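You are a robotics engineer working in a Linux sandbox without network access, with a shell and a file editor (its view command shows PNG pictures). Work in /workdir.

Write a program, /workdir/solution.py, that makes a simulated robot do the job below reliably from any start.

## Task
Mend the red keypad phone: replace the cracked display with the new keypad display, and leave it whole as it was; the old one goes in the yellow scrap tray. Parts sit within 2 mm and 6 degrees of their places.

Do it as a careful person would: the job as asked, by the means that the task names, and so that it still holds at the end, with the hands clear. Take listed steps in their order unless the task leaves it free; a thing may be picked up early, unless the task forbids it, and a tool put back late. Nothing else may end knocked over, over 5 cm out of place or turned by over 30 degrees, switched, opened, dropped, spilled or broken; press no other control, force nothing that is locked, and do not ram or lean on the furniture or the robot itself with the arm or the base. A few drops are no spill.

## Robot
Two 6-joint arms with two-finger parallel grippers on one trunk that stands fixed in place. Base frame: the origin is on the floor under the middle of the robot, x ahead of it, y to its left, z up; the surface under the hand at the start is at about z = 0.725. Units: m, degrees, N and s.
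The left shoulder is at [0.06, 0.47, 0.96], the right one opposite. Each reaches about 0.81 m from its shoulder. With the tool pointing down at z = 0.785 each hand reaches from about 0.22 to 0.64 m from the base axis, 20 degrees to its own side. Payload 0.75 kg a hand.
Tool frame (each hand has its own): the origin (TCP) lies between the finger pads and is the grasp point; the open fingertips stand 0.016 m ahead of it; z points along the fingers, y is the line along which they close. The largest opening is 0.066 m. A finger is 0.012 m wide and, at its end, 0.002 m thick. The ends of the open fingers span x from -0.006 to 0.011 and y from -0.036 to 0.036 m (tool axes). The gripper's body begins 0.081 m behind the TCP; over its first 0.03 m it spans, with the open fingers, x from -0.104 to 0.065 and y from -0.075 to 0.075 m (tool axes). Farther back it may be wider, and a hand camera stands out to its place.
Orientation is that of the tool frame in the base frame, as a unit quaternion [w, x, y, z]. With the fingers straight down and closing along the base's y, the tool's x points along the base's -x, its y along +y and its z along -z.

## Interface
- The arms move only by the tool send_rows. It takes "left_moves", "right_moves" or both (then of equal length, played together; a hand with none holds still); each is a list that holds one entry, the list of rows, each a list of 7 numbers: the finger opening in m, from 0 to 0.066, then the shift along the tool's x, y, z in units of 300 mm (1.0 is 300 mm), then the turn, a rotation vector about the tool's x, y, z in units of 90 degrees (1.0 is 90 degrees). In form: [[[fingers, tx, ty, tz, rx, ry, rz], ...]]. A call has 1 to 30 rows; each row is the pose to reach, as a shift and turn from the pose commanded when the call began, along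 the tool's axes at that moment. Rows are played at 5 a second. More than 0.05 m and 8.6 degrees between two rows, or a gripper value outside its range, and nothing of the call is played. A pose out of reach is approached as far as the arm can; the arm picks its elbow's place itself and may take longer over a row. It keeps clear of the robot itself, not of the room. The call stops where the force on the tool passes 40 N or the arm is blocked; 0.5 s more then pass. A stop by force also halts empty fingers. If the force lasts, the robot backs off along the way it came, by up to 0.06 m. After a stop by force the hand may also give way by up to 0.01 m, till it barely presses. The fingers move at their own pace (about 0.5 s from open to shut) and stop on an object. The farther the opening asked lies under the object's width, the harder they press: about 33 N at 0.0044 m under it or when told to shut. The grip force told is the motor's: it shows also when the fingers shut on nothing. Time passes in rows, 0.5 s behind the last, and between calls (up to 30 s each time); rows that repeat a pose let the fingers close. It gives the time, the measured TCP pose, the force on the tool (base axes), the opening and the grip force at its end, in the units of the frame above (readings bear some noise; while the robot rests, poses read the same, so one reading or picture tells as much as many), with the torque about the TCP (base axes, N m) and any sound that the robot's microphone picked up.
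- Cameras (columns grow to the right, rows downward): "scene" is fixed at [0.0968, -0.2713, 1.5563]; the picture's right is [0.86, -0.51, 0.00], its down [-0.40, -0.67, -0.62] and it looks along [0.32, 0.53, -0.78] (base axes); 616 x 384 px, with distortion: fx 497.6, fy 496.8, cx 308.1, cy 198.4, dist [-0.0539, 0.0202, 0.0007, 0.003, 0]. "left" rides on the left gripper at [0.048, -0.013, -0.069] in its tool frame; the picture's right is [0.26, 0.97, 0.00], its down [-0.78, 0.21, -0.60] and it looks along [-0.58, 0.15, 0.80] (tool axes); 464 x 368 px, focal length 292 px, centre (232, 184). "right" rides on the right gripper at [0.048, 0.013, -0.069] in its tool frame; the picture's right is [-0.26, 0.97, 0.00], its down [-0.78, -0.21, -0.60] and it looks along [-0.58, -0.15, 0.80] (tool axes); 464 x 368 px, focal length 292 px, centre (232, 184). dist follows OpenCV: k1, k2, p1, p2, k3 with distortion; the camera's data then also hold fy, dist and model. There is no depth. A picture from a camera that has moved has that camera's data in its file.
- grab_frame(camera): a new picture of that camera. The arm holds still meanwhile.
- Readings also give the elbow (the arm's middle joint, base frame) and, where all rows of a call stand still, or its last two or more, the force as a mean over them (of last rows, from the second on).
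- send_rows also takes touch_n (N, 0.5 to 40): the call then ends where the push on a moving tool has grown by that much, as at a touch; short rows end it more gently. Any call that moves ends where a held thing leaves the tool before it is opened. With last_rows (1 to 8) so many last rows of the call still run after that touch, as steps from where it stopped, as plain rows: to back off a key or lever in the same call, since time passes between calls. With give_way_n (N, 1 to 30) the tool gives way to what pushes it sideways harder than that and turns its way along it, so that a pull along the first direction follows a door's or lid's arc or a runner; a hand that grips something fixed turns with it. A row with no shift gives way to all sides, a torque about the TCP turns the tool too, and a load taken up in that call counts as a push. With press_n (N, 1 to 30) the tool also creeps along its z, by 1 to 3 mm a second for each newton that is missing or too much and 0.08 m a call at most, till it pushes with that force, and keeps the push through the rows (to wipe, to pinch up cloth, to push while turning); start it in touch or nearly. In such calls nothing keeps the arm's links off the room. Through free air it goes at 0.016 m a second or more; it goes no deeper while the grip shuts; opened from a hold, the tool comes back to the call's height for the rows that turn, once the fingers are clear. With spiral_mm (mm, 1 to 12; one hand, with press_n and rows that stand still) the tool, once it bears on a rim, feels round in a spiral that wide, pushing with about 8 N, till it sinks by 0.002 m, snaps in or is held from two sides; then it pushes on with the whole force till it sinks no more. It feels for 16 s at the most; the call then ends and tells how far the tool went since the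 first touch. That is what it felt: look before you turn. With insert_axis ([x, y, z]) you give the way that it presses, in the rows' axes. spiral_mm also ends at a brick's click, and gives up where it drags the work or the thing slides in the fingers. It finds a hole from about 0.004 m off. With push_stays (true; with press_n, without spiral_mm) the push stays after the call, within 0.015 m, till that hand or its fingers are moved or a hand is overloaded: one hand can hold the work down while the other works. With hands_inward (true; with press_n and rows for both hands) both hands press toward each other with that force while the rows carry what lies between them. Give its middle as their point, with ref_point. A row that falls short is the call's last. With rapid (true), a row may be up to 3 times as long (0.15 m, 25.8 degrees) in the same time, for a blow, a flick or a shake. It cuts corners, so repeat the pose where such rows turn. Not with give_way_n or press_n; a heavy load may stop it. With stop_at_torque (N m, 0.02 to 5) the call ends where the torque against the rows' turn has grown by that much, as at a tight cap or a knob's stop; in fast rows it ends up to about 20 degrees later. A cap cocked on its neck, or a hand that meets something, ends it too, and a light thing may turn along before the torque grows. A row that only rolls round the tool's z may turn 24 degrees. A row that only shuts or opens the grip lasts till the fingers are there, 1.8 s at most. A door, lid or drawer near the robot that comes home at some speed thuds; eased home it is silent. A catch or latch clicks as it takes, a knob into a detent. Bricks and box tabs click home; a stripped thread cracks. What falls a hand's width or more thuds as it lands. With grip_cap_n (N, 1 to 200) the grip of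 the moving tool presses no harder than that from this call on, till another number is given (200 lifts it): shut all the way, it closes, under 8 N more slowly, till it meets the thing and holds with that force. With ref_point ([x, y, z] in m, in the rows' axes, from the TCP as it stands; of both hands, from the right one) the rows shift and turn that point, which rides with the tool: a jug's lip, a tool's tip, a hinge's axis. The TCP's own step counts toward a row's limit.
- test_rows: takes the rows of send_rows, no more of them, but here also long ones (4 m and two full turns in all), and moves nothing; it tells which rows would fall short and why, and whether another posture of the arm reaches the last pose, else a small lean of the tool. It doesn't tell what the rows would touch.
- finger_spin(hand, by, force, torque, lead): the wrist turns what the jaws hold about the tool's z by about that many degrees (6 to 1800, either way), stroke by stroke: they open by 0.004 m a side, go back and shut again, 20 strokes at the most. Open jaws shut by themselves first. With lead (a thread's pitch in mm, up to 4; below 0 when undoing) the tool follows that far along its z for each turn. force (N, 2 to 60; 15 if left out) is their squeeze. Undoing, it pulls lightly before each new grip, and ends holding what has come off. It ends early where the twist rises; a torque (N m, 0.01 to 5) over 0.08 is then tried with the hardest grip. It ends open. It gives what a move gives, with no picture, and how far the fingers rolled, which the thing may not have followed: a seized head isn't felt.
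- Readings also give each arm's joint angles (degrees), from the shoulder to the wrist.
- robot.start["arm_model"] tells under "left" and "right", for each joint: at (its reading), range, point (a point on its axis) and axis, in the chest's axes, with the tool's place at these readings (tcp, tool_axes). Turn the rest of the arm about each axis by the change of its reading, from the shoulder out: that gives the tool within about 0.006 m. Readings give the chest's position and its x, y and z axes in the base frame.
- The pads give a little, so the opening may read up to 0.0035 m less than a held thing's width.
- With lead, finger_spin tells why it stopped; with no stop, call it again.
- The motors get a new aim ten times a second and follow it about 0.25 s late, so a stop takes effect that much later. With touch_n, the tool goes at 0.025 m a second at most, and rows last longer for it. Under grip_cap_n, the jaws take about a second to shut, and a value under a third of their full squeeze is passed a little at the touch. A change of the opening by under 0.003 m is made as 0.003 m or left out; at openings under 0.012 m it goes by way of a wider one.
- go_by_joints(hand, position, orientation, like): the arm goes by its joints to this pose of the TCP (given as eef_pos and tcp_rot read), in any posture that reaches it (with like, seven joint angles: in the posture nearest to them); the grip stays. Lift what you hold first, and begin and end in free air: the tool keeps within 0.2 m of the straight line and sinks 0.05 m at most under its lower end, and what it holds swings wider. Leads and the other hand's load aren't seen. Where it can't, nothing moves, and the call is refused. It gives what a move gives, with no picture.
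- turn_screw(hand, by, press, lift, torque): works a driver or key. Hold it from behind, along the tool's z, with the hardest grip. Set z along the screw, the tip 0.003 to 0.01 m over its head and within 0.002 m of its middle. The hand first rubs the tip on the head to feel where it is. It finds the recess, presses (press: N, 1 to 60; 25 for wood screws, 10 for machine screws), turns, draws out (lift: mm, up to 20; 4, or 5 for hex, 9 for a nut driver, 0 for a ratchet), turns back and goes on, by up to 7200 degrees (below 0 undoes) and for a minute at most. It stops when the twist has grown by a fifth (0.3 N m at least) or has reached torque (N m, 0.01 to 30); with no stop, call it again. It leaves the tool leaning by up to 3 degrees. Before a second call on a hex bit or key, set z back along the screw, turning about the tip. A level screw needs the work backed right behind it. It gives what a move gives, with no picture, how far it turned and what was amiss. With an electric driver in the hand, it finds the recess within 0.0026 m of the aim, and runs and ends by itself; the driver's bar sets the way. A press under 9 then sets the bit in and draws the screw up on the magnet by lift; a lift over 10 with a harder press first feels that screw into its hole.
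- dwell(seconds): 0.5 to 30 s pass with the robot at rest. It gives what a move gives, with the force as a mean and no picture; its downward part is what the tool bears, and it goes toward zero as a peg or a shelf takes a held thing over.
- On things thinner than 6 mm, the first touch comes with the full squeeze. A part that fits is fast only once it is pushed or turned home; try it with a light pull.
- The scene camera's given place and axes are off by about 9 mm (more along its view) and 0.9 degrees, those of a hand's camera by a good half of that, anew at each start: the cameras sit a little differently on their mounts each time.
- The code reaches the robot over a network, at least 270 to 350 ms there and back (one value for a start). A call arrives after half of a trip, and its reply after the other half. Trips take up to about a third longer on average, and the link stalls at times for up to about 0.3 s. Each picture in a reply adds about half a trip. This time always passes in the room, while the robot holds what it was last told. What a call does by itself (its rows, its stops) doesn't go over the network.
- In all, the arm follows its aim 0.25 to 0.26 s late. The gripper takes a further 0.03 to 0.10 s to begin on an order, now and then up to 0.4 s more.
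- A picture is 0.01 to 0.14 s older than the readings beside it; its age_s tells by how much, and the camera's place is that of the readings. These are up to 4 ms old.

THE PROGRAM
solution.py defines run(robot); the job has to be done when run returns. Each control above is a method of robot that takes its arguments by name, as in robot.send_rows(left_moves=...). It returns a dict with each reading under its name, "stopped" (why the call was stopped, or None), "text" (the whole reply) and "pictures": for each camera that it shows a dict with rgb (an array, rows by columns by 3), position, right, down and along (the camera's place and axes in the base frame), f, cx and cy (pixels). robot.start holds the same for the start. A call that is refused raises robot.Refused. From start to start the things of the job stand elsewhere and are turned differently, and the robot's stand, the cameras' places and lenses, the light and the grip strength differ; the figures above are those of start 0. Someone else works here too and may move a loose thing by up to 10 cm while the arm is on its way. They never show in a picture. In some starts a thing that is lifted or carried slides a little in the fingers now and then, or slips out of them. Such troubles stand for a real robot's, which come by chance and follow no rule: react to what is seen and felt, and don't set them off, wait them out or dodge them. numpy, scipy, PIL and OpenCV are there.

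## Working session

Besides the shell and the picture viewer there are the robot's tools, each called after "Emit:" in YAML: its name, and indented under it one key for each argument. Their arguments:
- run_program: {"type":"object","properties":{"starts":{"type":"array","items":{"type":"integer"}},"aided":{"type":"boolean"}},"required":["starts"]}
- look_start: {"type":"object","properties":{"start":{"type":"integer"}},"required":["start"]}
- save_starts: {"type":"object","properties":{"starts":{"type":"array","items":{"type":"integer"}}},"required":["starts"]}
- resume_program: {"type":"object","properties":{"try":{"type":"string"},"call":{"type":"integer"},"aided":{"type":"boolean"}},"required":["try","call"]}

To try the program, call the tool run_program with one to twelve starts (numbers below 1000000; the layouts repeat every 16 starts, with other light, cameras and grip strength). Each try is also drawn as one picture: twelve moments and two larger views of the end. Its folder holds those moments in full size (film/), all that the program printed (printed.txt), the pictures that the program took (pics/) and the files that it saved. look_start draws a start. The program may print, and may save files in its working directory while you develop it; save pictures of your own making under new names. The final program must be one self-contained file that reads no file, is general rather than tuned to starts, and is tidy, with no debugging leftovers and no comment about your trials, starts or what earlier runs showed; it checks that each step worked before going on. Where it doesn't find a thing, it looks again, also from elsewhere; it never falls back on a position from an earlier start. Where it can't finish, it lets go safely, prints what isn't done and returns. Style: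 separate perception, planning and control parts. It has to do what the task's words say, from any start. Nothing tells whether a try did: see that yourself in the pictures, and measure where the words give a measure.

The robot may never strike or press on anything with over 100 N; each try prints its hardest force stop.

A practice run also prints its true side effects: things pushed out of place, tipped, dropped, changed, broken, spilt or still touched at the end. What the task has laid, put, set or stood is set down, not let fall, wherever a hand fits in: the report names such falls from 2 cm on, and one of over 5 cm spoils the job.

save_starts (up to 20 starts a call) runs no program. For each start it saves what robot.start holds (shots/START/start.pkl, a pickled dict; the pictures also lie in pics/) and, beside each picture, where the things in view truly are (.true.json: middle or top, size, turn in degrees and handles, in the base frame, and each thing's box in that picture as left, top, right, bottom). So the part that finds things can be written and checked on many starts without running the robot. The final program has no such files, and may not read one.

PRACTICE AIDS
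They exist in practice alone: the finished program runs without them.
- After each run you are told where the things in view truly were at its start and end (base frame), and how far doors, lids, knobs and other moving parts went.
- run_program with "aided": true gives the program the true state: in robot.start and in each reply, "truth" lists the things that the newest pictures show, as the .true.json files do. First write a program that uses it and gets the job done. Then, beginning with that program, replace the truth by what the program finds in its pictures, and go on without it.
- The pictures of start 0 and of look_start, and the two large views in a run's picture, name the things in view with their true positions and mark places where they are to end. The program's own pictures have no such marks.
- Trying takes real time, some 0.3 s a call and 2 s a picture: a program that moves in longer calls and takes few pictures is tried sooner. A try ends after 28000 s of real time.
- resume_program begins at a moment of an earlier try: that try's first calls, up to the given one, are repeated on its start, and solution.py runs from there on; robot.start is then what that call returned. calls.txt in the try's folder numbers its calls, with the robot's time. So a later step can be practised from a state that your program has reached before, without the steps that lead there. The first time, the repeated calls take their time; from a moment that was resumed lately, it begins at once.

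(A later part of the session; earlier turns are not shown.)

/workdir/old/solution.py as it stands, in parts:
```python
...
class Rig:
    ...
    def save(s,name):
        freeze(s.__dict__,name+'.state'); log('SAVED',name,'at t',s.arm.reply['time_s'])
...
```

```bash
cd /workdir; cat dev/final.sh; dev/final.sh tmp/final_c.py; python3 dev/unused.py tmp/final_c.py; awk 'length>130' tmp/final_c.py | wc -l; grep -nE "log\(|dev_|#DEV" tmp/final_c.py | head; wc -l tmp/final_c.py; diff old/final_b.py tmp/final_c.py
```

```text
#!/bin/sh
# builds the stripped program into $1 (default solution.py)
cd /workdir; out=${1:-solution.py}
cat src/a_geom.py src/b_see.py src/b_parts.py src/b_plan.py src/c_arm.py src/c_hand.py src/d_job.py | grep -v '#DEV' | sed 's/#FINAL //' > $out
python3 -m py_compile $out; python3 -m pyflakes $out 2>/dev/null; wc -l $out
1885 tmp/final_c.py
once: ['__add__', 'run']
attrs never read: set()
unused in sweep {'score'}
undefined: set()
0
1885 tmp/final_c.py
433c433
<     start = view.scan(lambda eye: edges, nominal, (14, 12, 16), 1.5, 3.0)
---
>     start = view.scan(lambda eye: edges, nominal, (20, 15, 24), 1.5, 3.0)
683c683,684
<     shade, red, green = colours.mean(2), colours[clear, 0], colours[clear, 1]
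---
>     shade = colours.mean(2)
>     tinge = np.abs(colours @ GREEN) / (2 * shade + 40)
687c688
<     if len(means) < 2 or np.percentile(np.abs(red - green) / (red + green + 40), 90) > 0.16:
---
>     if len(means) < 2 or np.percentile(tinge[clear], 90) > 0.11:
689c690
<     return min(means) > 0.03
---
>     return min(means) > 0.024
712c713
<         return match.whole - handicap(thing, match)
---
>         return match.whole - handicap(thing, match) - min(slant(inverse(bench) @ match.pose), 5) / 50
1860c1861
<             except (Trouble, np.linalg.LinAlgError) as trouble:
---
>             except (Trouble, ValueError, cv2.error) as trouble:
```

```bash
cd /workdir; cp tmp/final_c.py solution.py; cp tmp/final_c.py old/final_c_candidate.py; head -40 solution.py
```

```text
"""Replaces the cracked display of a keypad phone that sits in a vice.

Cover, keypad and bezel are taken off and laid on the mat, the cracked display goes in the scrap tray, the new one
in the phone, and the other parts go back in reverse order. Every thing is found by fitting its edges to the hand
cameras' pictures; the vice, seen the same way, tells where the fingers truly are. A thing that has been moved or
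has slipped from the fingers is sought again, and one that lies face down is passed to the other hand to turn it.

Lengths are in mm, angles in degrees, poses are 4 x 4 matrices. The bench's frame lies on the mat under the
phone's middle, with x toward the display ("far") and z up.
"""
import functools
import itertools

import cv2
import numpy as np
from scipy.spatial.transform import Rotation


# ---------------------------------------------------------------- geometry

def pose(rotation=None, position=(0.0, 0.0, 0.0)):
    m = np.eye(4)
    if rotation is not None:
        m[:3, :3] = rotation
    m[:3, 3] = position
    return m


def shift(x=0.0, y=0.0, z=0.0):
    return pose(None, (x, y, z))


def rotation_of(vector):
    return cv2.Rodrigues(np.array(vector, float))[0]


def vector_of(rotation):
    return Rotation.from_matrix(rotation).as_rotvec()
```

Emit:
run_program:
  starts: [500,501,502,503,504,505,506,507,508,509,510,511]

```text
start 500: the program ran to its end; ended at 480 s after 335 calls; force stops 0; side effects: none; picture: runs/092_start500/film.png
truly, at the start (base frame, m): new keypad display middle [0.317, -0.075, 0.738], turned -90.0 degrees; grey keypad middle [0.293, 0.02, 0.763], turned -90.0 degrees; keypad phone body middle [0.32, 0.02, 0.753], turned -90.0 degrees; steel display bezel middle [0.342, 0.02, 0.76], turned -90.0 degrees; red front cover middle [0.32, 0.02, 0.76], turned -90.0 degrees; cracked display middle [0.342, 0.02, 0.758], turned -90.0 degrees; scrap top [0.332, -0.166, 0.733], turned -81.0 degrees; yellow scrap tray middle [0.332, -0.166, 0.74], turned -81.0 degrees; phone vice middle [0.32, 0.02, 0.742], turned -90.0 degrees; charger switch middle [0.475, -0.3, 0.747], turned to -12.0 degrees (shut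 -12.0, open 12.0); green repair mat middle [0.32, 0.02, 0.73], turned -90.0 degrees; battery charger middle [0.52, -0.27, 0.737], turned -90.0 degrees; spare battery middle [0.5, 0.115, 0.727], turned -84.0 degrees; red screwdriver middle [0.52, -0.137, 0.732], turned -86.0 degrees; spare battery middle [0.512, 0.03, 0.727], turned -93.0 degrees; spare battery middle [0.524, -0.055, 0.727], turned -88.0 degrees
truly, at the end (base frame, m): new keypad display middle [0.341, 0.02, 0.758], turned -90.0 degrees; grey keypad middle [0.292, 0.02, 0.763], turned -90.0 degrees; keypad phone body middle [0.32, 0.02, 0.753], turned -90.0 degrees; steel display bezel middle [0.341, 0.02, 0.76], turned -91.0 degrees; red front cover middle [0.32, 0.02, 0.76], turned -90.0 degrees; cracked display middle [0.331, -0.165, 0.735], turned -80.0 degrees; scrap top [0.332, -0.166, 0.733], turned -80.0 degrees; charger switch middle [0.475, -0.3, 0.747], turned to -12.0 degrees (shut -12.0, open 12.0); battery charger middle [0.52, -0.27, 0.737], turned -90.0 degrees; yellow scrap tray middle [0.332, -0.166, 0.74], turned -80.0 degrees; stand rest middle [0.603, 0.442, 0.764], turned to 0.0 degrees (shut -15.0, open 30.0); cleaning brush middle [0.58, 0.525, 0.735], turned -136.0 degrees; phone stand middle [0.622, 0.43, 0.74], turned -152.0 degrees; red screwdriver middle [0.52, -0.137, 0.732], turned -86.0 degrees; green circuit board middle [0.606, 0.509, 0.726], turned -103.0 degrees; spare battery middle [0.5, 0.115, 0.727], turned -84.0 degrees
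truly, parts that move: charger switch turns from -12 (shut) to 12 (open) degrees: -12 at the start, -12 to -12 on the way, -12 at the end; heat knob turns from 0 (shut) to 120 (open) degrees: 0 at the start, 0 to 0 on the way, 0 at the end; stand rest turns from -15 (shut) to 30 (open) degrees: 0 at the start, 0 to 0 on the way, 0 at the end

start 501: the program ran to its end; ended at 463 s after 312 calls; force stops 0; side effects: none; picture: runs/092_start501/film.png
truly, at the start (base frame, m): new keypad display middle [0.367, 0.025, 0.738], turned -90.0 degrees; grey keypad middle [0.342, 0.12, 0.763], turned -90.0 degrees; keypad phone body middle [0.37, 0.12, 0.753], turned -90.0 degrees; steel display bezel middle [0.391, 0.12, 0.76], turned -90.0 degrees; red front cover middle [0.37, 0.12, 0.76], turned -90.0 degrees; cracked display middle [0.391, 0.12, 0.758], turned -90.0 degrees; scrap top [0.37, -0.06, 0.733], turned -90.0 degrees; yellow scrap tray middle [0.37, -0.06, 0.74], turned -90.0 degrees; phone vice middle [0.37, 0.12, 0.742], turned -90.0 degrees; green repair mat middle [0.37, 0.12, 0.73], turned -90.0 degrees; spare battery middle [0.55, 0.215, 0.727], turned -84.0 degrees; charger switch middle [0.525, -0.2, 0.747], turned to -12.0 degrees (shut -12.0, open 12.0); red screwdriver middle [0.57, -0.037, 0.732], turned -86.0 degrees; spare battery middle [0.562, 0.13, 0.727], turned -93.0 degrees; battery charger middle [0.57, -0.17, 0.737], turned -90.0 degrees; spare battery middle [0.574, 0.045, 0.727], turned -88.0 degrees
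truly, at the end (base frame, m): new keypad display middle [0.391, 0.12, 0.758], turned -90.0 degrees; grey keypad middle [0.342, 0.12, 0.763], turned -90.0 degrees; keypad phone body middle [0.37, 0.12, 0.753], turned -90.0 degrees; steel display bezel middle [0.391, 0.12, 0.76], turned -91.0 degrees; red front cover middle [0.37, 0.12, 0.76], turned -90.0 degrees; cracked display middle [0.371, -0.059, 0.735], turned -138.0 degrees; scrap top [0.37, -0.06, 0.733], turned -90.0 degrees; heat knob middle [0.563, -0.507, 0.761], turned to 0.0 degrees (shut 0.0, open 120.0); charger switch middle [0.525, -0.2, 0.747], turned to -12.0 degrees (shut -12.0, open 12.0); phone vice middle [0.37, 0.12, 0.742], turned -90.0 degrees; green repair mat middle [0.37, 0.12, 0.73], turned -90.0 degrees; spare battery middle [0.55, 0.215, 0.727], turned -84.0 degrees; battery charger middle [0.57, -0.17, 0.737], turned -90.0 degrees; yellow scrap tray middle [0.37, -0.06, 0.74], turned -90.0 degrees; stand rest middle [0.653, 0.542, 0.764], turned to 0.0 degrees (shut -15.0, open 30.0); spare battery middle [0.562, 0.13, 0.727], turned -93.0 degrees
truly, parts that move: charger switch turns from -12 (shut) to 12 (open) degrees: -12 at the start, -12 to -12 on the way, -12 at the end; stand rest turns from -15 (shut) to 30 (open) degrees: 0 at the start, 0 to 0 on the way, 0 at the end; heat knob turns from 0 (shut) to 120 (open) degrees: 0 at the start, 0 to 0 on the way, 0 at the end

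start 502: the program ran to its end; ended at 462 s after 325 calls; force stops 0; side effects: none; picture: runs/092_start502/film.png
truly, at the start (base frame, m): new keypad display middle [0.417, -0.025, 0.738], turned -90.0 degrees; grey keypad middle [0.392, 0.07, 0.763], turned -90.0 degrees; keypad phone body middle [0.42, 0.07, 0.753], turned -90.0 degrees; steel display bezel middle [0.441, 0.07, 0.76], turned -90.0 degrees; red front cover middle [0.42, 0.07, 0.76], turned -90.0 degrees; cracked display middle [0.441, 0.07, 0.758], turned -90.0 degrees; scrap top [0.325, -0.052, 0.733], turned 5.0 degrees; yellow scrap tray middle [0.325, -0.052, 0.74], turned 5.0 degrees; phone vice middle [0.42, 0.07, 0.742], turned -90.0 degrees; green repair mat middle [0.42, 0.07, 0.73], turned -90.0 degrees; charger switch middle [0.575, -0.25, 0.747], turned to -12.0 degrees (shut -12.0, open 12.0); red screwdriver middle [0.62, -0.087, 0.732], turned -86.0 degrees; spare battery middle [0.6, 0.165, 0.727], turned -84.0 degrees; battery charger middle [0.62, -0.22, 0.737], turned -90.0 degrees; spare battery middle [0.612, 0.08, 0.727], turned -93.0 degrees; spare battery middle [0.624, -0.005, 0.727], turned -88.0 degrees
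truly, at the end (base frame, m): new keypad display middle [0.441, 0.07, 0.758], turned -90.0 degrees; grey keypad middle [0.392, 0.07, 0.763], turned -90.0 degrees; keypad phone body middle [0.42, 0.07, 0.753], turned -90.0 degrees; steel display bezel middle [0.441, 0.07, 0.76], turned -90.0 degrees; red front cover middle [0.42, 0.07, 0.76], turned -90.0 degrees; cracked display middle [0.324, -0.048, 0.735], turned -174.0 degrees; scrap top [0.325, -0.052, 0.733], turned 5.0 degrees; charger switch middle [0.575, -0.25, 0.747], turned to -12.0 degrees (shut -12.0, open 12.0); heat knob middle [0.613, -0.557, 0.761], turned to 0.0 degrees (shut 0.0, open 120.0); phone vice middle [0.42, 0.07, 0.742], turned -90.0 degrees; green repair mat middle [0.42, 0.07, 0.73], turned -90.0 degrees; battery charger middle [0.62, -0.22, 0.737], turned -90.0 degrees; yellow scrap tray middle [0.325, -0.052, 0.74], turned 5.0 degrees; spare battery middle [0.6, 0.165, 0.727], turned -84.0 degrees; stand rest middle [0.703, 0.492, 0.764], turned to 0.0 degrees (shut -15.0, open 30.0)
truly, parts that move: charger switch turns from -12 (shut) to 12 (open) degrees: -12 at the start, -12 to -12 on the way, -12 at the end; stand rest turns from -15 (shut) to 30 (open) degrees: 0 at the start, 0 to 0 on the way, 0 at the end; heat knob turns from 0 (shut) to 120 (open) degrees: 0 at the start, 0 to 0 on the way, 0 at the end

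start 503: the program ran to its end; ended at 411 s after 285 calls; force stops 0; side effects: none; picture: runs/092_start503/film.png
truly, at the start (base frame, m): new keypad display middle [0.367, 0.075, 0.738], turned -90.0 degrees; grey keypad middle [0.342, 0.17, 0.763], turned -90.0 degrees; keypad phone body middle [0.37, 0.17, 0.753], turned -90.0 degrees; steel display bezel middle [0.391, 0.17, 0.76], turned -90.0 degrees; red front cover middle [0.37, 0.17, 0.76], turned -90.0 degrees; cracked display middle [0.391, 0.17, 0.758], turned -90.0 degrees; scrap top [0.37, -0.01, 0.733], turned -90.0 degrees; yellow scrap tray middle [0.37, -0.01, 0.74], turned -90.0 degrees; spare battery middle [0.55, 0.265, 0.727], turned -84.0 degrees; phone vice middle [0.37, 0.17, 0.742], turned -90.0 degrees; green repair mat middle [0.37, 0.17, 0.73], turned -90.0 degrees; stand rest middle [0.653, 0.592, 0.764], turned to 0.0 degrees (shut -15.0, open 30.0); spare battery middle [0.562, 0.18, 0.727], turned -93.0 degrees; phone stand middle [0.672, 0.58, 0.74], turned -152.0 degrees; charger switch middle [0.525, -0.15, 0.747], turned to -12.0 degrees (shut -12.0, open 12.0); red screwdriver middle [0.57, 0.013, 0.732], turned -86.0 degrees
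truly, at the end (base frame, m): new keypad display middle [0.391, 0.17, 0.758], turned -90.0 degrees; grey keypad middle [0.343, 0.17, 0.763], turned -90.0 degrees; keypad phone body middle [0.37, 0.17, 0.753], turned -90.0 degrees; steel display bezel middle [0.392, 0.17, 0.76], turned -91.0 degrees; red front cover middle [0.37, 0.17, 0.76], turned -90.0 degrees; cracked display middle [0.37, -0.011, 0.735], turned -138.0 degrees; scrap top [0.37, -0.01, 0.733], turned -90.0 degrees; phone vice middle [0.37, 0.17, 0.742], turned -90.0 degrees; heat knob middle [0.563, -0.457, 0.761], turned to 0.0 degrees (shut 0.0, open 120.0); green repair mat middle [0.37, 0.17, 0.73], turned -90.0 degrees; spare battery middle [0.55, 0.265, 0.727], turned -84.0 degrees; charger switch middle [0.525, -0.15, 0.747], turned to -12.0 degrees (shut -12.0, open 12.0); spare battery middle [0.562, 0.18, 0.727], turned -93.0 degrees; battery charger middle [0.57, -0.12, 0.737], turned -90.0 degrees; stand rest middle [0.653, 0.592, 0.764], turned to 0.0 degrees (shut -15.0, open 30.0); yellow cleaning sponge middle [0.665, 0.215, 0.733]
truly, parts that move: stand rest turns from -15 (shut) to 30 (open) degrees: 0 at the start, 0 to 0 on the way, 0 at the end; charger switch turns from -12 (shut) to 12 (open) degrees: -12 at the start, -12 to -12 on the way, -12 at the end; heat knob turns from 0 (shut) to 120 (open) degrees: 0 at the start, 0 to 0 on the way, 0 at the end

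start 504: the program ran to its end; ended at 509 s after 357 calls; force stops 0; side effects: none; picture: runs/092_start504/film.png
truly, at the start (base frame, m): new keypad display middle [0.367, -0.125, 0.738], turned -90.0 degrees; grey keypad middle [0.342, -0.03, 0.763], turned -90.0 degrees; keypad phone body middle [0.37, -0.03, 0.753], turned -90.0 degrees; steel display bezel middle [0.391, -0.03, 0.76], turned -90.0 degrees; red front cover middle [0.37, -0.03, 0.76], turned -90.0 degrees; cracked display middle [0.391, -0.03, 0.758], turned -90.0 degrees; scrap top [0.37, -0.21, 0.733], turned -90.0 degrees; charger switch middle [0.525, -0.35, 0.747], turned to -12.0 degrees (shut -12.0, open 12.0); yellow scrap tray middle [0.37, -0.21, 0.74], turned -90.0 degrees; battery charger middle [0.57, -0.32, 0.737], turned -90.0 degrees; phone vice middle [0.37, -0.03, 0.742], turned -90.0 degrees; green repair mat middle [0.37, -0.03, 0.73], turned -90.0 degrees; red screwdriver middle [0.57, -0.187, 0.732], turned -86.0 degrees; spare battery middle [0.574, -0.105, 0.727], turned -88.0 degrees; battery charger cord middle [0.729, -0.312, 0.734]; spare battery middle [0.55, 0.065, 0.727], turned -84.0 degrees
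truly, at the end (base frame, m): new keypad display middle [0.391, -0.03, 0.758], turned -90.0 degrees; grey keypad middle [0.342, -0.03, 0.763], turned -90.0 degrees; steel display bezel middle [0.391, -0.03, 0.76], turned -90.0 degrees; red front cover middle [0.37, -0.03, 0.76], turned -90.0 degrees; cracked display middle [0.371, -0.207, 0.735], turned -150.0 degrees; scrap top [0.37, -0.21, 0.733], turned -90.0 degrees; yellow scrap tray middle [0.37, -0.21, 0.74], turned -90.0 degrees; charger switch middle [0.525, -0.35, 0.747], turned to -12.0 degrees (shut -12.0, open 12.0); battery charger middle [0.57, -0.32, 0.737], turned -90.0 degrees; red screwdriver middle [0.57, -0.187, 0.732], turned -86.0 degrees; heat knob middle [0.563, -0.657, 0.761], turned to 0.0 degrees (shut 0.0, open 120.0); phone vice middle [0.37, -0.03, 0.742], turned -90.0 degrees; green repair mat middle [0.37, -0.03, 0.73], turned -90.0 degrees; spare battery middle [0.574, -0.105, 0.727], turned -88.0 degrees
truly, parts that move: charger switch turns from -12 (shut) to 12 (open) degrees: -12 at the start, -12 to -12 on the way, -12 at the end; stand rest turns from -15 (shut) to 30 (open) degrees: 0 at the start, 0 to 0 on the way, 0 at the end; heat knob turns from 0 (shut) to 120 (open) degrees: 0 at the start, 0 to 0 on the way, 0 at the end

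start 505: the program ran to its end; ended at 475 s after 324 calls; force stops 0; side effects: none; picture: runs/092_start505/film.png
truly, at the start (base frame, m): new keypad display middle [0.467, -0.125, 0.738], turned -90.0 degrees; grey keypad middle [0.442, -0.03, 0.763], turned -90.0 degrees; keypad phone body middle [0.47, -0.03, 0.753], turned -90.0 degrees; steel display bezel middle [0.491, -0.03, 0.76], turned -90.0 degrees; red front cover middle [0.47, -0.03, 0.76], turned -90.0 degrees; cracked display middle [0.491, -0.03, 0.758], turned -90.0 degrees; scrap top [0.47, -0.21, 0.733], turned -90.0 degrees; charger switch middle [0.625, -0.35, 0.747], turned to -12.0 degrees (shut -12.0, open 12.0); yellow scrap tray middle [0.47, -0.21, 0.74], turned -90.0 degrees; battery charger middle [0.67, -0.32, 0.737], turned -90.0 degrees; phone vice middle [0.47, -0.03, 0.742], turned -90.0 degrees; green repair mat middle [0.47, -0.03, 0.73], turned -90.0 degrees; red screwdriver middle [0.67, -0.187, 0.732], turned -86.0 degrees; spare battery middle [0.674, -0.105, 0.727], turned -88.0 degrees; spare battery middle [0.65, 0.065, 0.727], turned -84.0 degrees; heat knob middle [0.663, -0.657, 0.761], turned to 0.0 degrees (shut 0.0, open 120.0)
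truly, at the end (base frame, m): new keypad display middle [0.491, -0.03, 0.758], turned -90.0 degrees; grey keypad middle [0.442, -0.03, 0.763], turned -90.0 degrees; keypad phone body middle [0.47, -0.03, 0.753], turned -90.0 degrees; steel display bezel middle [0.492, -0.03, 0.76], turned -91.0 degrees; red front cover middle [0.47, -0.03, 0.76], turned -90.0 degrees; cracked display middle [0.475, -0.209, 0.735], turned -150.0 degrees; scrap top [0.47, -0.21, 0.733], turned -90.0 degrees; yellow scrap tray middle [0.47, -0.21, 0.74], turned -90.0 degrees; charger switch middle [0.625, -0.35, 0.747], turned to -12.0 degrees (shut -12.0, open 12.0); battery charger middle [0.67, -0.32, 0.737], turned -90.0 degrees; phone vice middle [0.47, -0.03, 0.742], turned -90.0 degrees; red screwdriver middle [0.67, -0.187, 0.732], turned -86.0 degrees
truly, parts that move: charger switch turns from -12 (shut) to 12 (open) degrees: -12 at the start, -12 to -12 on the way, -12 at the end; heat knob turns from 0 (shut) to 120 (open) degrees: 0 at the start, 0 to 0 on the way, 0 at the end

start 506: the program ran to its end; ended at 473 s after 336 calls; force stops 0; side effects: none; picture: runs/092_start506/film.png
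truly, at the start (base frame, m): new keypad display middle [0.518, 0.025, 0.738], turned -90.0 degrees; grey keypad middle [0.493, 0.12, 0.763], turned -90.0 degrees; keypad phone body middle [0.52, 0.12, 0.753], turned -90.0 degrees; steel display bezel middle [0.542, 0.12, 0.76], turned -90.0 degrees; red front cover middle [0.52, 0.12, 0.76], turned -90.0 degrees; cracked display middle [0.542, 0.12, 0.758], turned -90.0 degrees; scrap top [0.52, -0.06, 0.733], turned -90.0 degrees; yellow scrap tray middle [0.52, -0.06, 0.74], turned -90.0 degrees; phone vice middle [0.52, 0.12, 0.742], turned -90.0 degrees; green repair mat middle [0.52, 0.12, 0.73], turned -90.0 degrees; charger switch middle [0.675, -0.2, 0.747], turned to -12.0 degrees (shut -12.0, open 12.0)
truly, at the end (base frame, m): new keypad display middle [0.541, 0.12, 0.758], turned -90.0 degrees; grey keypad middle [0.492, 0.12, 0.763], turned -90.0 degrees; steel display bezel middle [0.541, 0.12, 0.76], turned -90.0 degrees; red front cover middle [0.52, 0.12, 0.76], turned -90.0 degrees; phone vice middle [0.52, 0.12, 0.742], turned -90.0 degrees; green repair mat middle [0.52, 0.12, 0.73], turned -90.0 degrees; yellow scrap tray middle [0.52, -0.06, 0.74], turned -90.0 degrees; charger switch middle [0.675, -0.2, 0.747], turned to -12.0 degrees (shut -12.0, open 12.0)
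truly, parts that move: charger switch turns from -12 (shut) to 12 (open) degrees: -12 at the start, -12 to -12 on the way, -12 at the end; stand rest turns from -15 (shut) to 30 (open) degrees: 0 at the start, 0 to 0 on the way, 0 at the end

start 507: the program ran to its end; ended at 438 s after 299 calls; force stops 0; side effects: none; picture: runs/092_start507/film.png
truly, at the start (base frame, m): new keypad display middle [0.417, 0.025, 0.738], turned -90.0 degrees; grey keypad middle [0.392, 0.12, 0.763], turned -90.0 degrees; keypad phone body middle [0.42, 0.12, 0.753], turned -90.0 degrees; steel display bezel middle [0.441, 0.12, 0.76], turned -90.0 degrees; red front cover middle [0.42, 0.12, 0.76], turned -90.0 degrees; cracked display middle [0.441, 0.12, 0.758], turned -90.0 degrees; scrap top [0.42, -0.06, 0.733], turned -90.0 degrees; yellow scrap tray middle [0.42, -0.06, 0.74], turned -90.0 degrees; phone vice middle [0.42, 0.12, 0.742], turned -90.0 degrees; green repair mat middle [0.42, 0.12, 0.73], turned -90.0 degrees; spare battery middle [0.6, 0.215, 0.727], turned -84.0 degrees; spare battery middle [0.612, 0.13, 0.727], turned -93.0 degrees
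truly, at the end (base frame, m): new keypad display middle [0.441, 0.12, 0.758], turned -90.0 degrees; grey keypad middle [0.392, 0.12, 0.763], turned -90.0 degrees; keypad phone body middle [0.42, 0.12, 0.753], turned -90.0 degrees; steel display bezel middle [0.441, 0.12, 0.76], turned -90.0 degrees; red front cover middle [0.42, 0.12, 0.76], turned -90.0 degrees; cracked display middle [0.422, -0.062, 0.735], turned -138.0 degrees; scrap top [0.42, -0.06, 0.733], turned -90.0 degrees; phone vice middle [0.42, 0.12, 0.742], turned -90.0 degrees; green repair mat middle [0.42, 0.12, 0.73], turned -90.0 degrees; heat knob middle [0.613, -0.507, 0.761], turned to 0.0 degrees (shut 0.0, open 120.0); spare battery middle [0.6, 0.215, 0.727], turned -84.0 degrees; yellow scrap tray middle [0.42, -0.06, 0.74], turned -90.0 degrees; battery charger middle [0.62, -0.17, 0.737], turned -90.0 degrees; spare battery middle [0.612, 0.13, 0.727], turned -93.0 degrees
truly, parts that move: heat knob turns from 0 (shut) to 120 (open) degrees: 0 at the start, 0 to 0 on the way, 0 at the end; charger switch turns from -12 (shut) to 12 (open) degrees: -12 at the start, -12 to -12 on the way, -12 at the end

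start 508: the program ran to its end; ended at 431 s after 301 calls; force stops 0; side effects: none; picture: runs/092_start508/film.png
truly, at the start (base frame, m): new keypad display middle [0.418, 0.075, 0.738], turned -90.0 degrees; grey keypad middle [0.393, 0.17, 0.763], turned -90.0 degrees; keypad phone body middle [0.42, 0.17, 0.753], turned -90.0 degrees; red front cover middle [0.42, 0.17, 0.76], turned -90.0 degrees; cracked display middle [0.442, 0.17, 0.758], turned -90.0 degrees; scrap top [0.42, -0.01, 0.733], turned -90.0 degrees; yellow scrap tray middle [0.42, -0.01, 0.74], turned -90.0 degrees; phone vice middle [0.42, 0.17, 0.742], turned -90.0 degrees; green repair mat middle [0.42, 0.17, 0.73], turned -90.0 degrees; spare battery middle [0.6, 0.265, 0.727], turned -84.0 degrees; charger switch middle [0.575, -0.15, 0.747], turned to -12.0 degrees (shut -12.0, open 12.0); spare battery middle [0.612, 0.18, 0.727], turned -93.0 degrees; red screwdriver middle [0.62, 0.013, 0.732], turned -86.0 degrees; stand rest middle [0.703, 0.592, 0.764], turned to 0.0 degrees (shut -15.0, open 30.0); battery charger middle [0.62, -0.12, 0.737], turned -90.0 degrees; yellow cleaning sponge middle [0.715, 0.215, 0.733]
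truly, at the end (base frame, m): new keypad display middle [0.441, 0.17, 0.758], turned -90.0 degrees; grey keypad middle [0.392, 0.17, 0.763], turned -90.0 degrees; keypad phone body middle [0.42, 0.17, 0.753], turned -90.0 degrees; steel display bezel middle [0.441, 0.17, 0.76], turned -91.0 degrees; red front cover middle [0.42, 0.17, 0.76], turned -90.0 degrees; cracked display middle [0.423, -0.011, 0.735], turned -138.0 degrees; scrap top [0.42, -0.01, 0.733], turned -90.0 degrees; phone vice middle [0.42, 0.17, 0.742], turned -90.0 degrees; green repair mat middle [0.42, 0.17, 0.73], turned -90.0 degrees; heat knob middle [0.613, -0.457, 0.761], turned to 0.0 degrees (shut 0.0, open 120.0); spare battery middle [0.6, 0.265, 0.727], turned -84.0 degrees; spare battery middle [0.612, 0.18, 0.727], turned -93.0 degrees
truly, parts that move: charger switch turns from -12 (shut) to 12 (open) degrees: -12 at the start, -12 to -12 on the way, -12 at the end; stand rest turns from -15 (shut) to 30 (open) degrees: 0 at the start, 0 to 0 on the way, 0 at the end; heat knob turns from 0 (shut) to 120 (open) degrees: 0 at the start, 0 to 0 on the way, 0 at the end

start 509: the program ran to its end; ended at 466 s after 313 calls; force stops 0; side effects: none; picture: runs/092_start509/film.png
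truly, at the start (base frame, m): new keypad display middle [0.417, -0.125, 0.738], turned -90.0 degrees; grey keypad middle [0.392, -0.03, 0.763], turned -90.0 degrees; keypad phone body middle [0.42, -0.03, 0.753], turned -90.0 degrees; steel display bezel middle [0.441, -0.03, 0.76], turned -90.0 degrees; red front cover middle [0.42, -0.03, 0.76], turned -90.0 degrees; cracked display middle [0.441, -0.03, 0.758], turned -90.0 degrees; scrap top [0.331, -0.156, 0.733], turned -179.0 degrees; yellow scrap tray middle [0.331, -0.156, 0.74], turned -179.0 degrees; phone vice middle [0.42, -0.03, 0.742], turned -90.0 degrees; green repair mat middle [0.42, -0.03, 0.73], turned -90.0 degrees; charger switch middle [0.575, -0.35, 0.747], turned to -12.0 degrees (shut -12.0, open 12.0); red screwdriver middle [0.62, -0.187, 0.732], turned -86.0 degrees; battery charger middle [0.62, -0.32, 0.737], turned -90.0 degrees; spare battery middle [0.624, -0.105, 0.727], turned -88.0 degrees; spare battery middle [0.612, -0.02, 0.727], turned -93.0 degrees
truly, at the end (base frame, m): new keypad display middle [0.441, -0.03, 0.758], turned -90.0 degrees; grey keypad middle [0.392, -0.03, 0.763], turned -90.0 degrees; keypad phone body middle [0.42, -0.03, 0.753], turned -90.0 degrees; steel display bezel middle [0.441, -0.03, 0.76], turned -91.0 degrees; red front cover middle [0.42, -0.03, 0.76], turned -90.0 degrees; cracked display middle [0.331, -0.151, 0.735], turned -166.0 degrees; scrap top [0.331, -0.156, 0.733], turned -179.0 degrees; charger switch middle [0.575, -0.35, 0.747], turned to -12.0 degrees (shut -12.0, open 12.0); yellow scrap tray middle [0.331, -0.156, 0.74], turned -179.0 degrees; battery charger middle [0.62, -0.32, 0.737], turned -90.0 degrees; red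 screwdriver middle [0.62, -0.187, 0.732], turned -86.0 degrees; stand rest middle [0.703, 0.392, 0.764], turned to 0.0 degrees (shut -15.0, open 30.0); phone vice middle [0.42, -0.03, 0.742], turned -90.0 degrees; cleaning brush middle [0.68, 0.475, 0.735], turned -136.0 degrees; green repair mat middle [0.42, -0.03, 0.73], turned -90.0 degrees
truly, parts that move: charger switch turns from -12 (shut) to 12 (open) degrees: -12 at the start, -12 to -12 on the way, -12 at the end; stand rest turns from -15 (shut) to 30 (open) degrees: 0 at the start, 0 to 0 on the way, 0 at the end

start 510: the program ran to its end; ended at 467 s after 333 calls; force stops 0; side effects: none; picture: runs/092_start510/film.png
truly, at the start (base frame, m): new keypad display middle [0.467, -0.025, 0.738], turned -90.0 degrees; grey keypad middle [0.443, 0.07, 0.763], turned -90.0 degrees; keypad phone body middle [0.47, 0.07, 0.753], turned -90.0 degrees; steel display bezel middle [0.492, 0.07, 0.76], turned -90.0 degrees; red front cover middle [0.47, 0.07, 0.76], turned -90.0 degrees; cracked display middle [0.492, 0.07, 0.758], turned -90.0 degrees; scrap top [0.47, -0.11, 0.733], turned -90.0 degrees; phone vice middle [0.47, 0.07, 0.742], turned -90.0 degrees; green repair mat middle [0.47, 0.07, 0.73], turned -90.0 degrees; yellow scrap tray middle [0.47, -0.11, 0.74], turned -90.0 degrees; spare battery middle [0.65, 0.165, 0.727], turned -84.0 degrees; spare battery middle [0.662, 0.08, 0.727], turned -93.0 degrees; charger switch middle [0.625, -0.25, 0.747], turned to -12.0 degrees (shut -12.0, open 12.0); spare battery middle [0.674, -0.005, 0.727], turned -88.0 degrees
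truly, at the end (base frame, m): new keypad display middle [0.491, 0.07, 0.758], turned -90.0 degrees; grey keypad middle [0.442, 0.07, 0.763], turned -90.0 degrees; keypad phone body middle [0.47, 0.07, 0.753], turned -90.0 degrees; steel display bezel middle [0.491, 0.07, 0.76], turned -90.0 degrees; red front cover middle [0.47, 0.07, 0.76], turned -90.0 degrees; cracked display middle [0.475, -0.114, 0.735], turned -138.0 degrees; yellow scrap tray middle [0.47, -0.11, 0.74], turned -90.0 degrees; charger switch middle [0.625, -0.25, 0.747], turned to -12.0 degrees (shut -12.0, open 12.0); phone vice middle [0.47, 0.07, 0.742], turned -90.0 degrees; green repair mat middle [0.47, 0.07, 0.73], turned -90.0 degrees; heat knob middle [0.663, -0.557, 0.761], turned to 0.0 degrees (shut 0.0, open 120.0); battery charger middle [0.67, -0.22, 0.737], turned -90.0 degrees
truly, parts that move: charger switch turns from -12 (shut) to 12 (open) degrees: -12 at the start, -12 to -12 on the way, -12 at the end; heat knob turns from 0 (shut) to 120 (open) degrees: 0 at the start, 0 to 0 on the way, 0 at the end

start 511: the program ran to its end; ended at 452 s after 318 calls; force stops 0; side effects: none; picture: runs/092_start511/film.png
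truly, at the start (base frame, m): new keypad display middle [0.467, -0.025, 0.738], turned -90.0 degrees; grey keypad middle [0.442, 0.07, 0.763], turned -90.0 degrees; keypad phone body middle [0.47, 0.07, 0.753], turned -90.0 degrees; steel display bezel middle [0.491, 0.07, 0.76], turned -90.0 degrees; red front cover middle [0.47, 0.07, 0.76], turned -90.0 degrees; cracked display middle [0.491, 0.07, 0.758], turned -90.0 degrees; scrap top [0.47, -0.11, 0.733], turned -90.0 degrees; phone vice middle [0.47, 0.07, 0.742], turned -90.0 degrees; green repair mat middle [0.47, 0.07, 0.73], turned -90.0 degrees; yellow scrap tray middle [0.47, -0.11, 0.74], turned -90.0 degrees; spare battery middle [0.65, 0.165, 0.727], turned -84.0 degrees
truly, at the end (base frame, m): new keypad display middle [0.491, 0.07, 0.758], turned -90.0 degrees; grey keypad middle [0.442, 0.07, 0.763], turned -90.0 degrees; keypad phone body middle [0.47, 0.07, 0.753], turned -90.0 degrees; steel display bezel middle [0.491, 0.07, 0.76], turned -91.0 degrees; red front cover middle [0.47, 0.07, 0.76], turned -90.0 degrees; cracked display middle [0.475, -0.113, 0.735], turned -139.0 degrees; scrap top [0.47, -0.11, 0.733], turned -90.0 degrees; yellow scrap tray middle [0.47, -0.11, 0.74], turned -90.0 degrees; charger switch middle [0.625, -0.25, 0.747], turned to -12.0 degrees (shut -12.0, open 12.0); phone vice middle [0.47, 0.07, 0.742], turned -90.0 degrees; green repair mat middle [0.47, 0.07, 0.73], turned -90.0 degrees; heat knob middle [0.663, -0.557, 0.761], turned to 0.0 degrees (shut 0.0, open 120.0); battery charger middle [0.67, -0.22, 0.737], turned -90.0 degrees
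truly, parts that move: charger switch turns from -12 (shut) to 12 (open) degrees: -12 at the start, -12 to -12 on the way, -12 at the end; stand rest turns from -15 (shut) to 30 (open) degrees: 0 at the start, 0 to 0 on the way, 0 at the end; heat knob turns from 0 (shut) to 120 (open) degrees: 0 at the start, 0 to 0 on the way, 0 at the end
```

```bash
cd /workdir; cp solution.py old/final_c.py; for d in runs/092_*; do echo "$d: $(cat $d/printed.txt | tr '\n' '|' | cut -c1-400)"; done; ls runs/092_start506 runs/092_start506/film; ls runs/092_start506/pics | tail -8
```

```text
runs/092_start500: 
runs/092_start501: 
runs/092_start502: 
runs/092_start503: 
runs/092_start504: 
runs/092_start505: 
runs/092_start506: 
runs/092_start507: 
runs/092_start508: 
runs/092_start509: 
runs/092_start510: 
runs/092_start511: 
runs/092_start506:
calls.txt
film
film.png
pics
printed.txt
solution.py

runs/092_start506/film:
00_0s.png
01_24s.png
02_46s.png
03_75s.png
04_99s.png
05_128s.png
06_160s.png
07_198s.png
08_246s.png
09_322s.png
10_403s.png
11_473s.png
357_left.json
357_left.png
359_left.json
359_left.png
365_left.json
365_left.png
378_left.json
378_left.png
```

View /workdir/runs/092_start506/film.png

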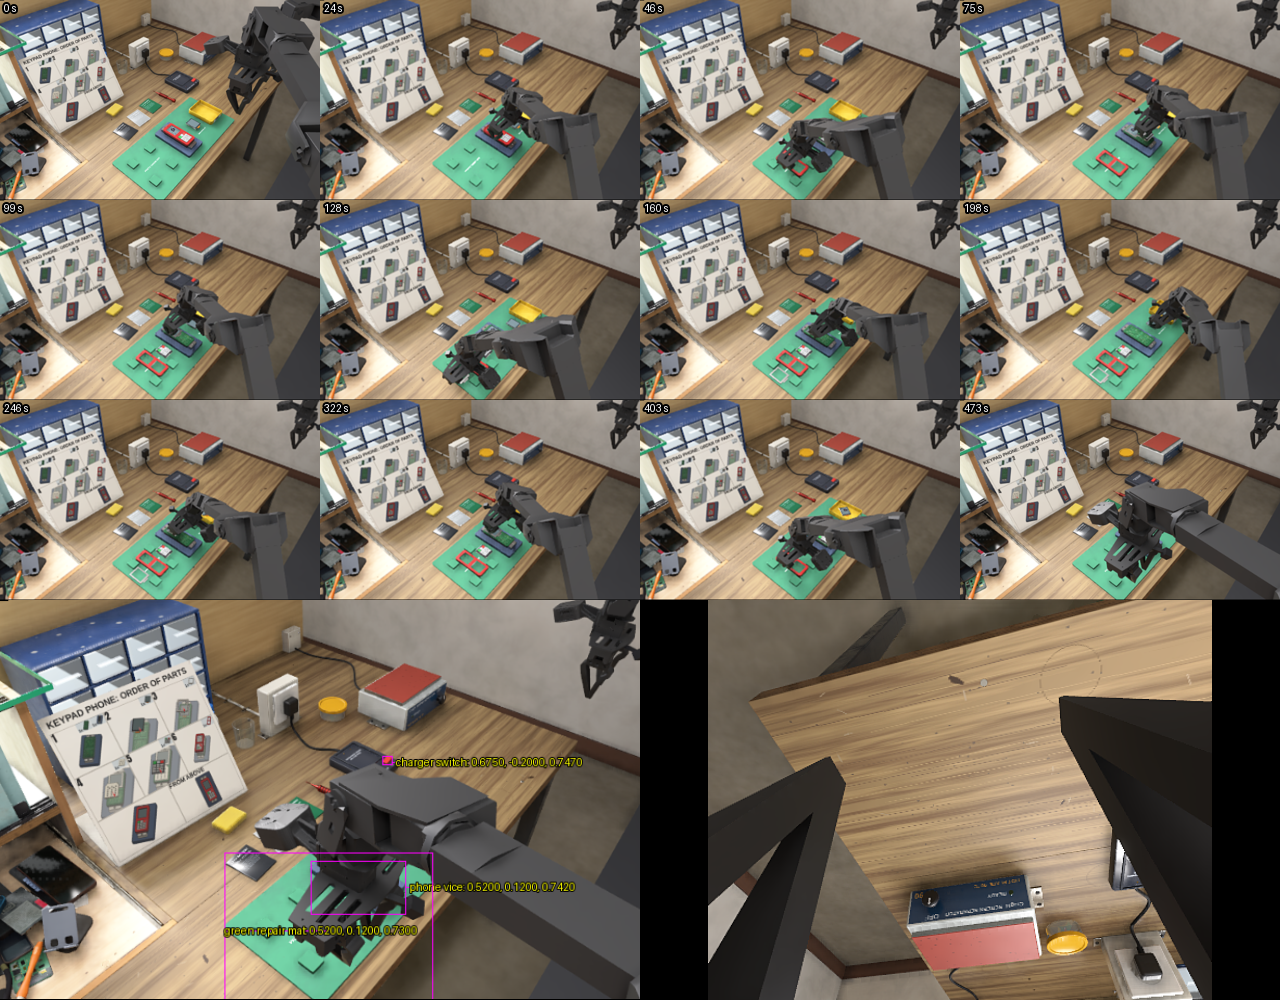

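```bash
cd /workdir; python3 - <<'E'
from PIL import Image
a=Image.open('runs/092_start506/film/10_403s.png'); print(a.size)
b=Image.open('runs/092_start506/pics/378_left.png'); c=Image.open('runs/092_start506/pics/365_left.png')
w,h=a.size
a=a.crop((int(w*.5),int(h*.42),int(w*.8),int(h*.7))).resize((560,368),Image.LANCZOS)
m=Image.new('RGB',(560+464*2,368)); m.paste(a,(0,0)); m.paste(c,(560,0)); m.paste(b,(560+464,0)); m.save('tmp/m.png')
E
for d in runs/082_*; do echo "$d: $(cat $d/printed.txt | tr '\n' '|' | cut -c1-300)"; done; head -5 runs/092_start506/calls.txt; grep -ciE "left the tool|thud" runs/092_*/calls.txt; grep -n "print(" solution.py
```

```text
(640, 400)
runs/082_start200: trouble: a move ended early (stopped in row 3 (right hand): the held thing left the tool; the commanded pose is now the measured one)|trouble: a move ended early (stopped in row 13 (right hand): the held thing left the tool; the commanded pose is now the measured one)|
runs/082_start201: trouble: a move ended early (stopped in row 5 (left hand): the held thing left the tool; the commanded pose is now the measured one)|
runs/082_start202: 
runs/082_start203: trouble: a move ended early (stopped in row 7 (left hand): the held thing left the tool; the commanded pose is now the measured one)|trouble: a move ended early (stopped in row 4 (left hand): the held thing left the tool; the commanded pose is now the measured one)|
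runs/082_start204: 
runs/082_start205: 
runs/082_start206: 
runs/082_start207: trouble: a move ended early (stopped in row 10 (left hand): the held thing left the tool; the commanded pose is now the measured one)|trouble: the fingers do not get round the bezel|
runs/082_start208: trouble: a move ended early (stopped in row 10 (left hand): the held thing left the tool; the commanded pose is now the measured one)|
runs/082_start209: 
runs/082_start210: 
runs/082_start212: trouble: the cover does not go home|
1 2.2 s go_by_joints
2 5.6 s go_by_joints
3 7.2 s send_rows
4 7.5 s grab_frame
5 8.4 s grab_frame
runs/092_start500/calls.txt:0
runs/092_start501/calls.txt:0
runs/092_start502/calls.txt:0
runs/092_start503/calls.txt:0
runs/092_start504/calls.txt:0
runs/092_start505/calls.txt:0
runs/092_start506/calls.txt:0
runs/092_start507/calls.txt:0
runs/092_start508/calls.txt:0
runs/092_start509/calls.txt:0
runs/092_start510/calls.txt:0
runs/092_start511/calls.txt:0
1862:                print(f"trouble: {trouble}")
1875:                print(f"trouble: {trouble}")
1885:        print("not done:", words.format(thing.name))
```

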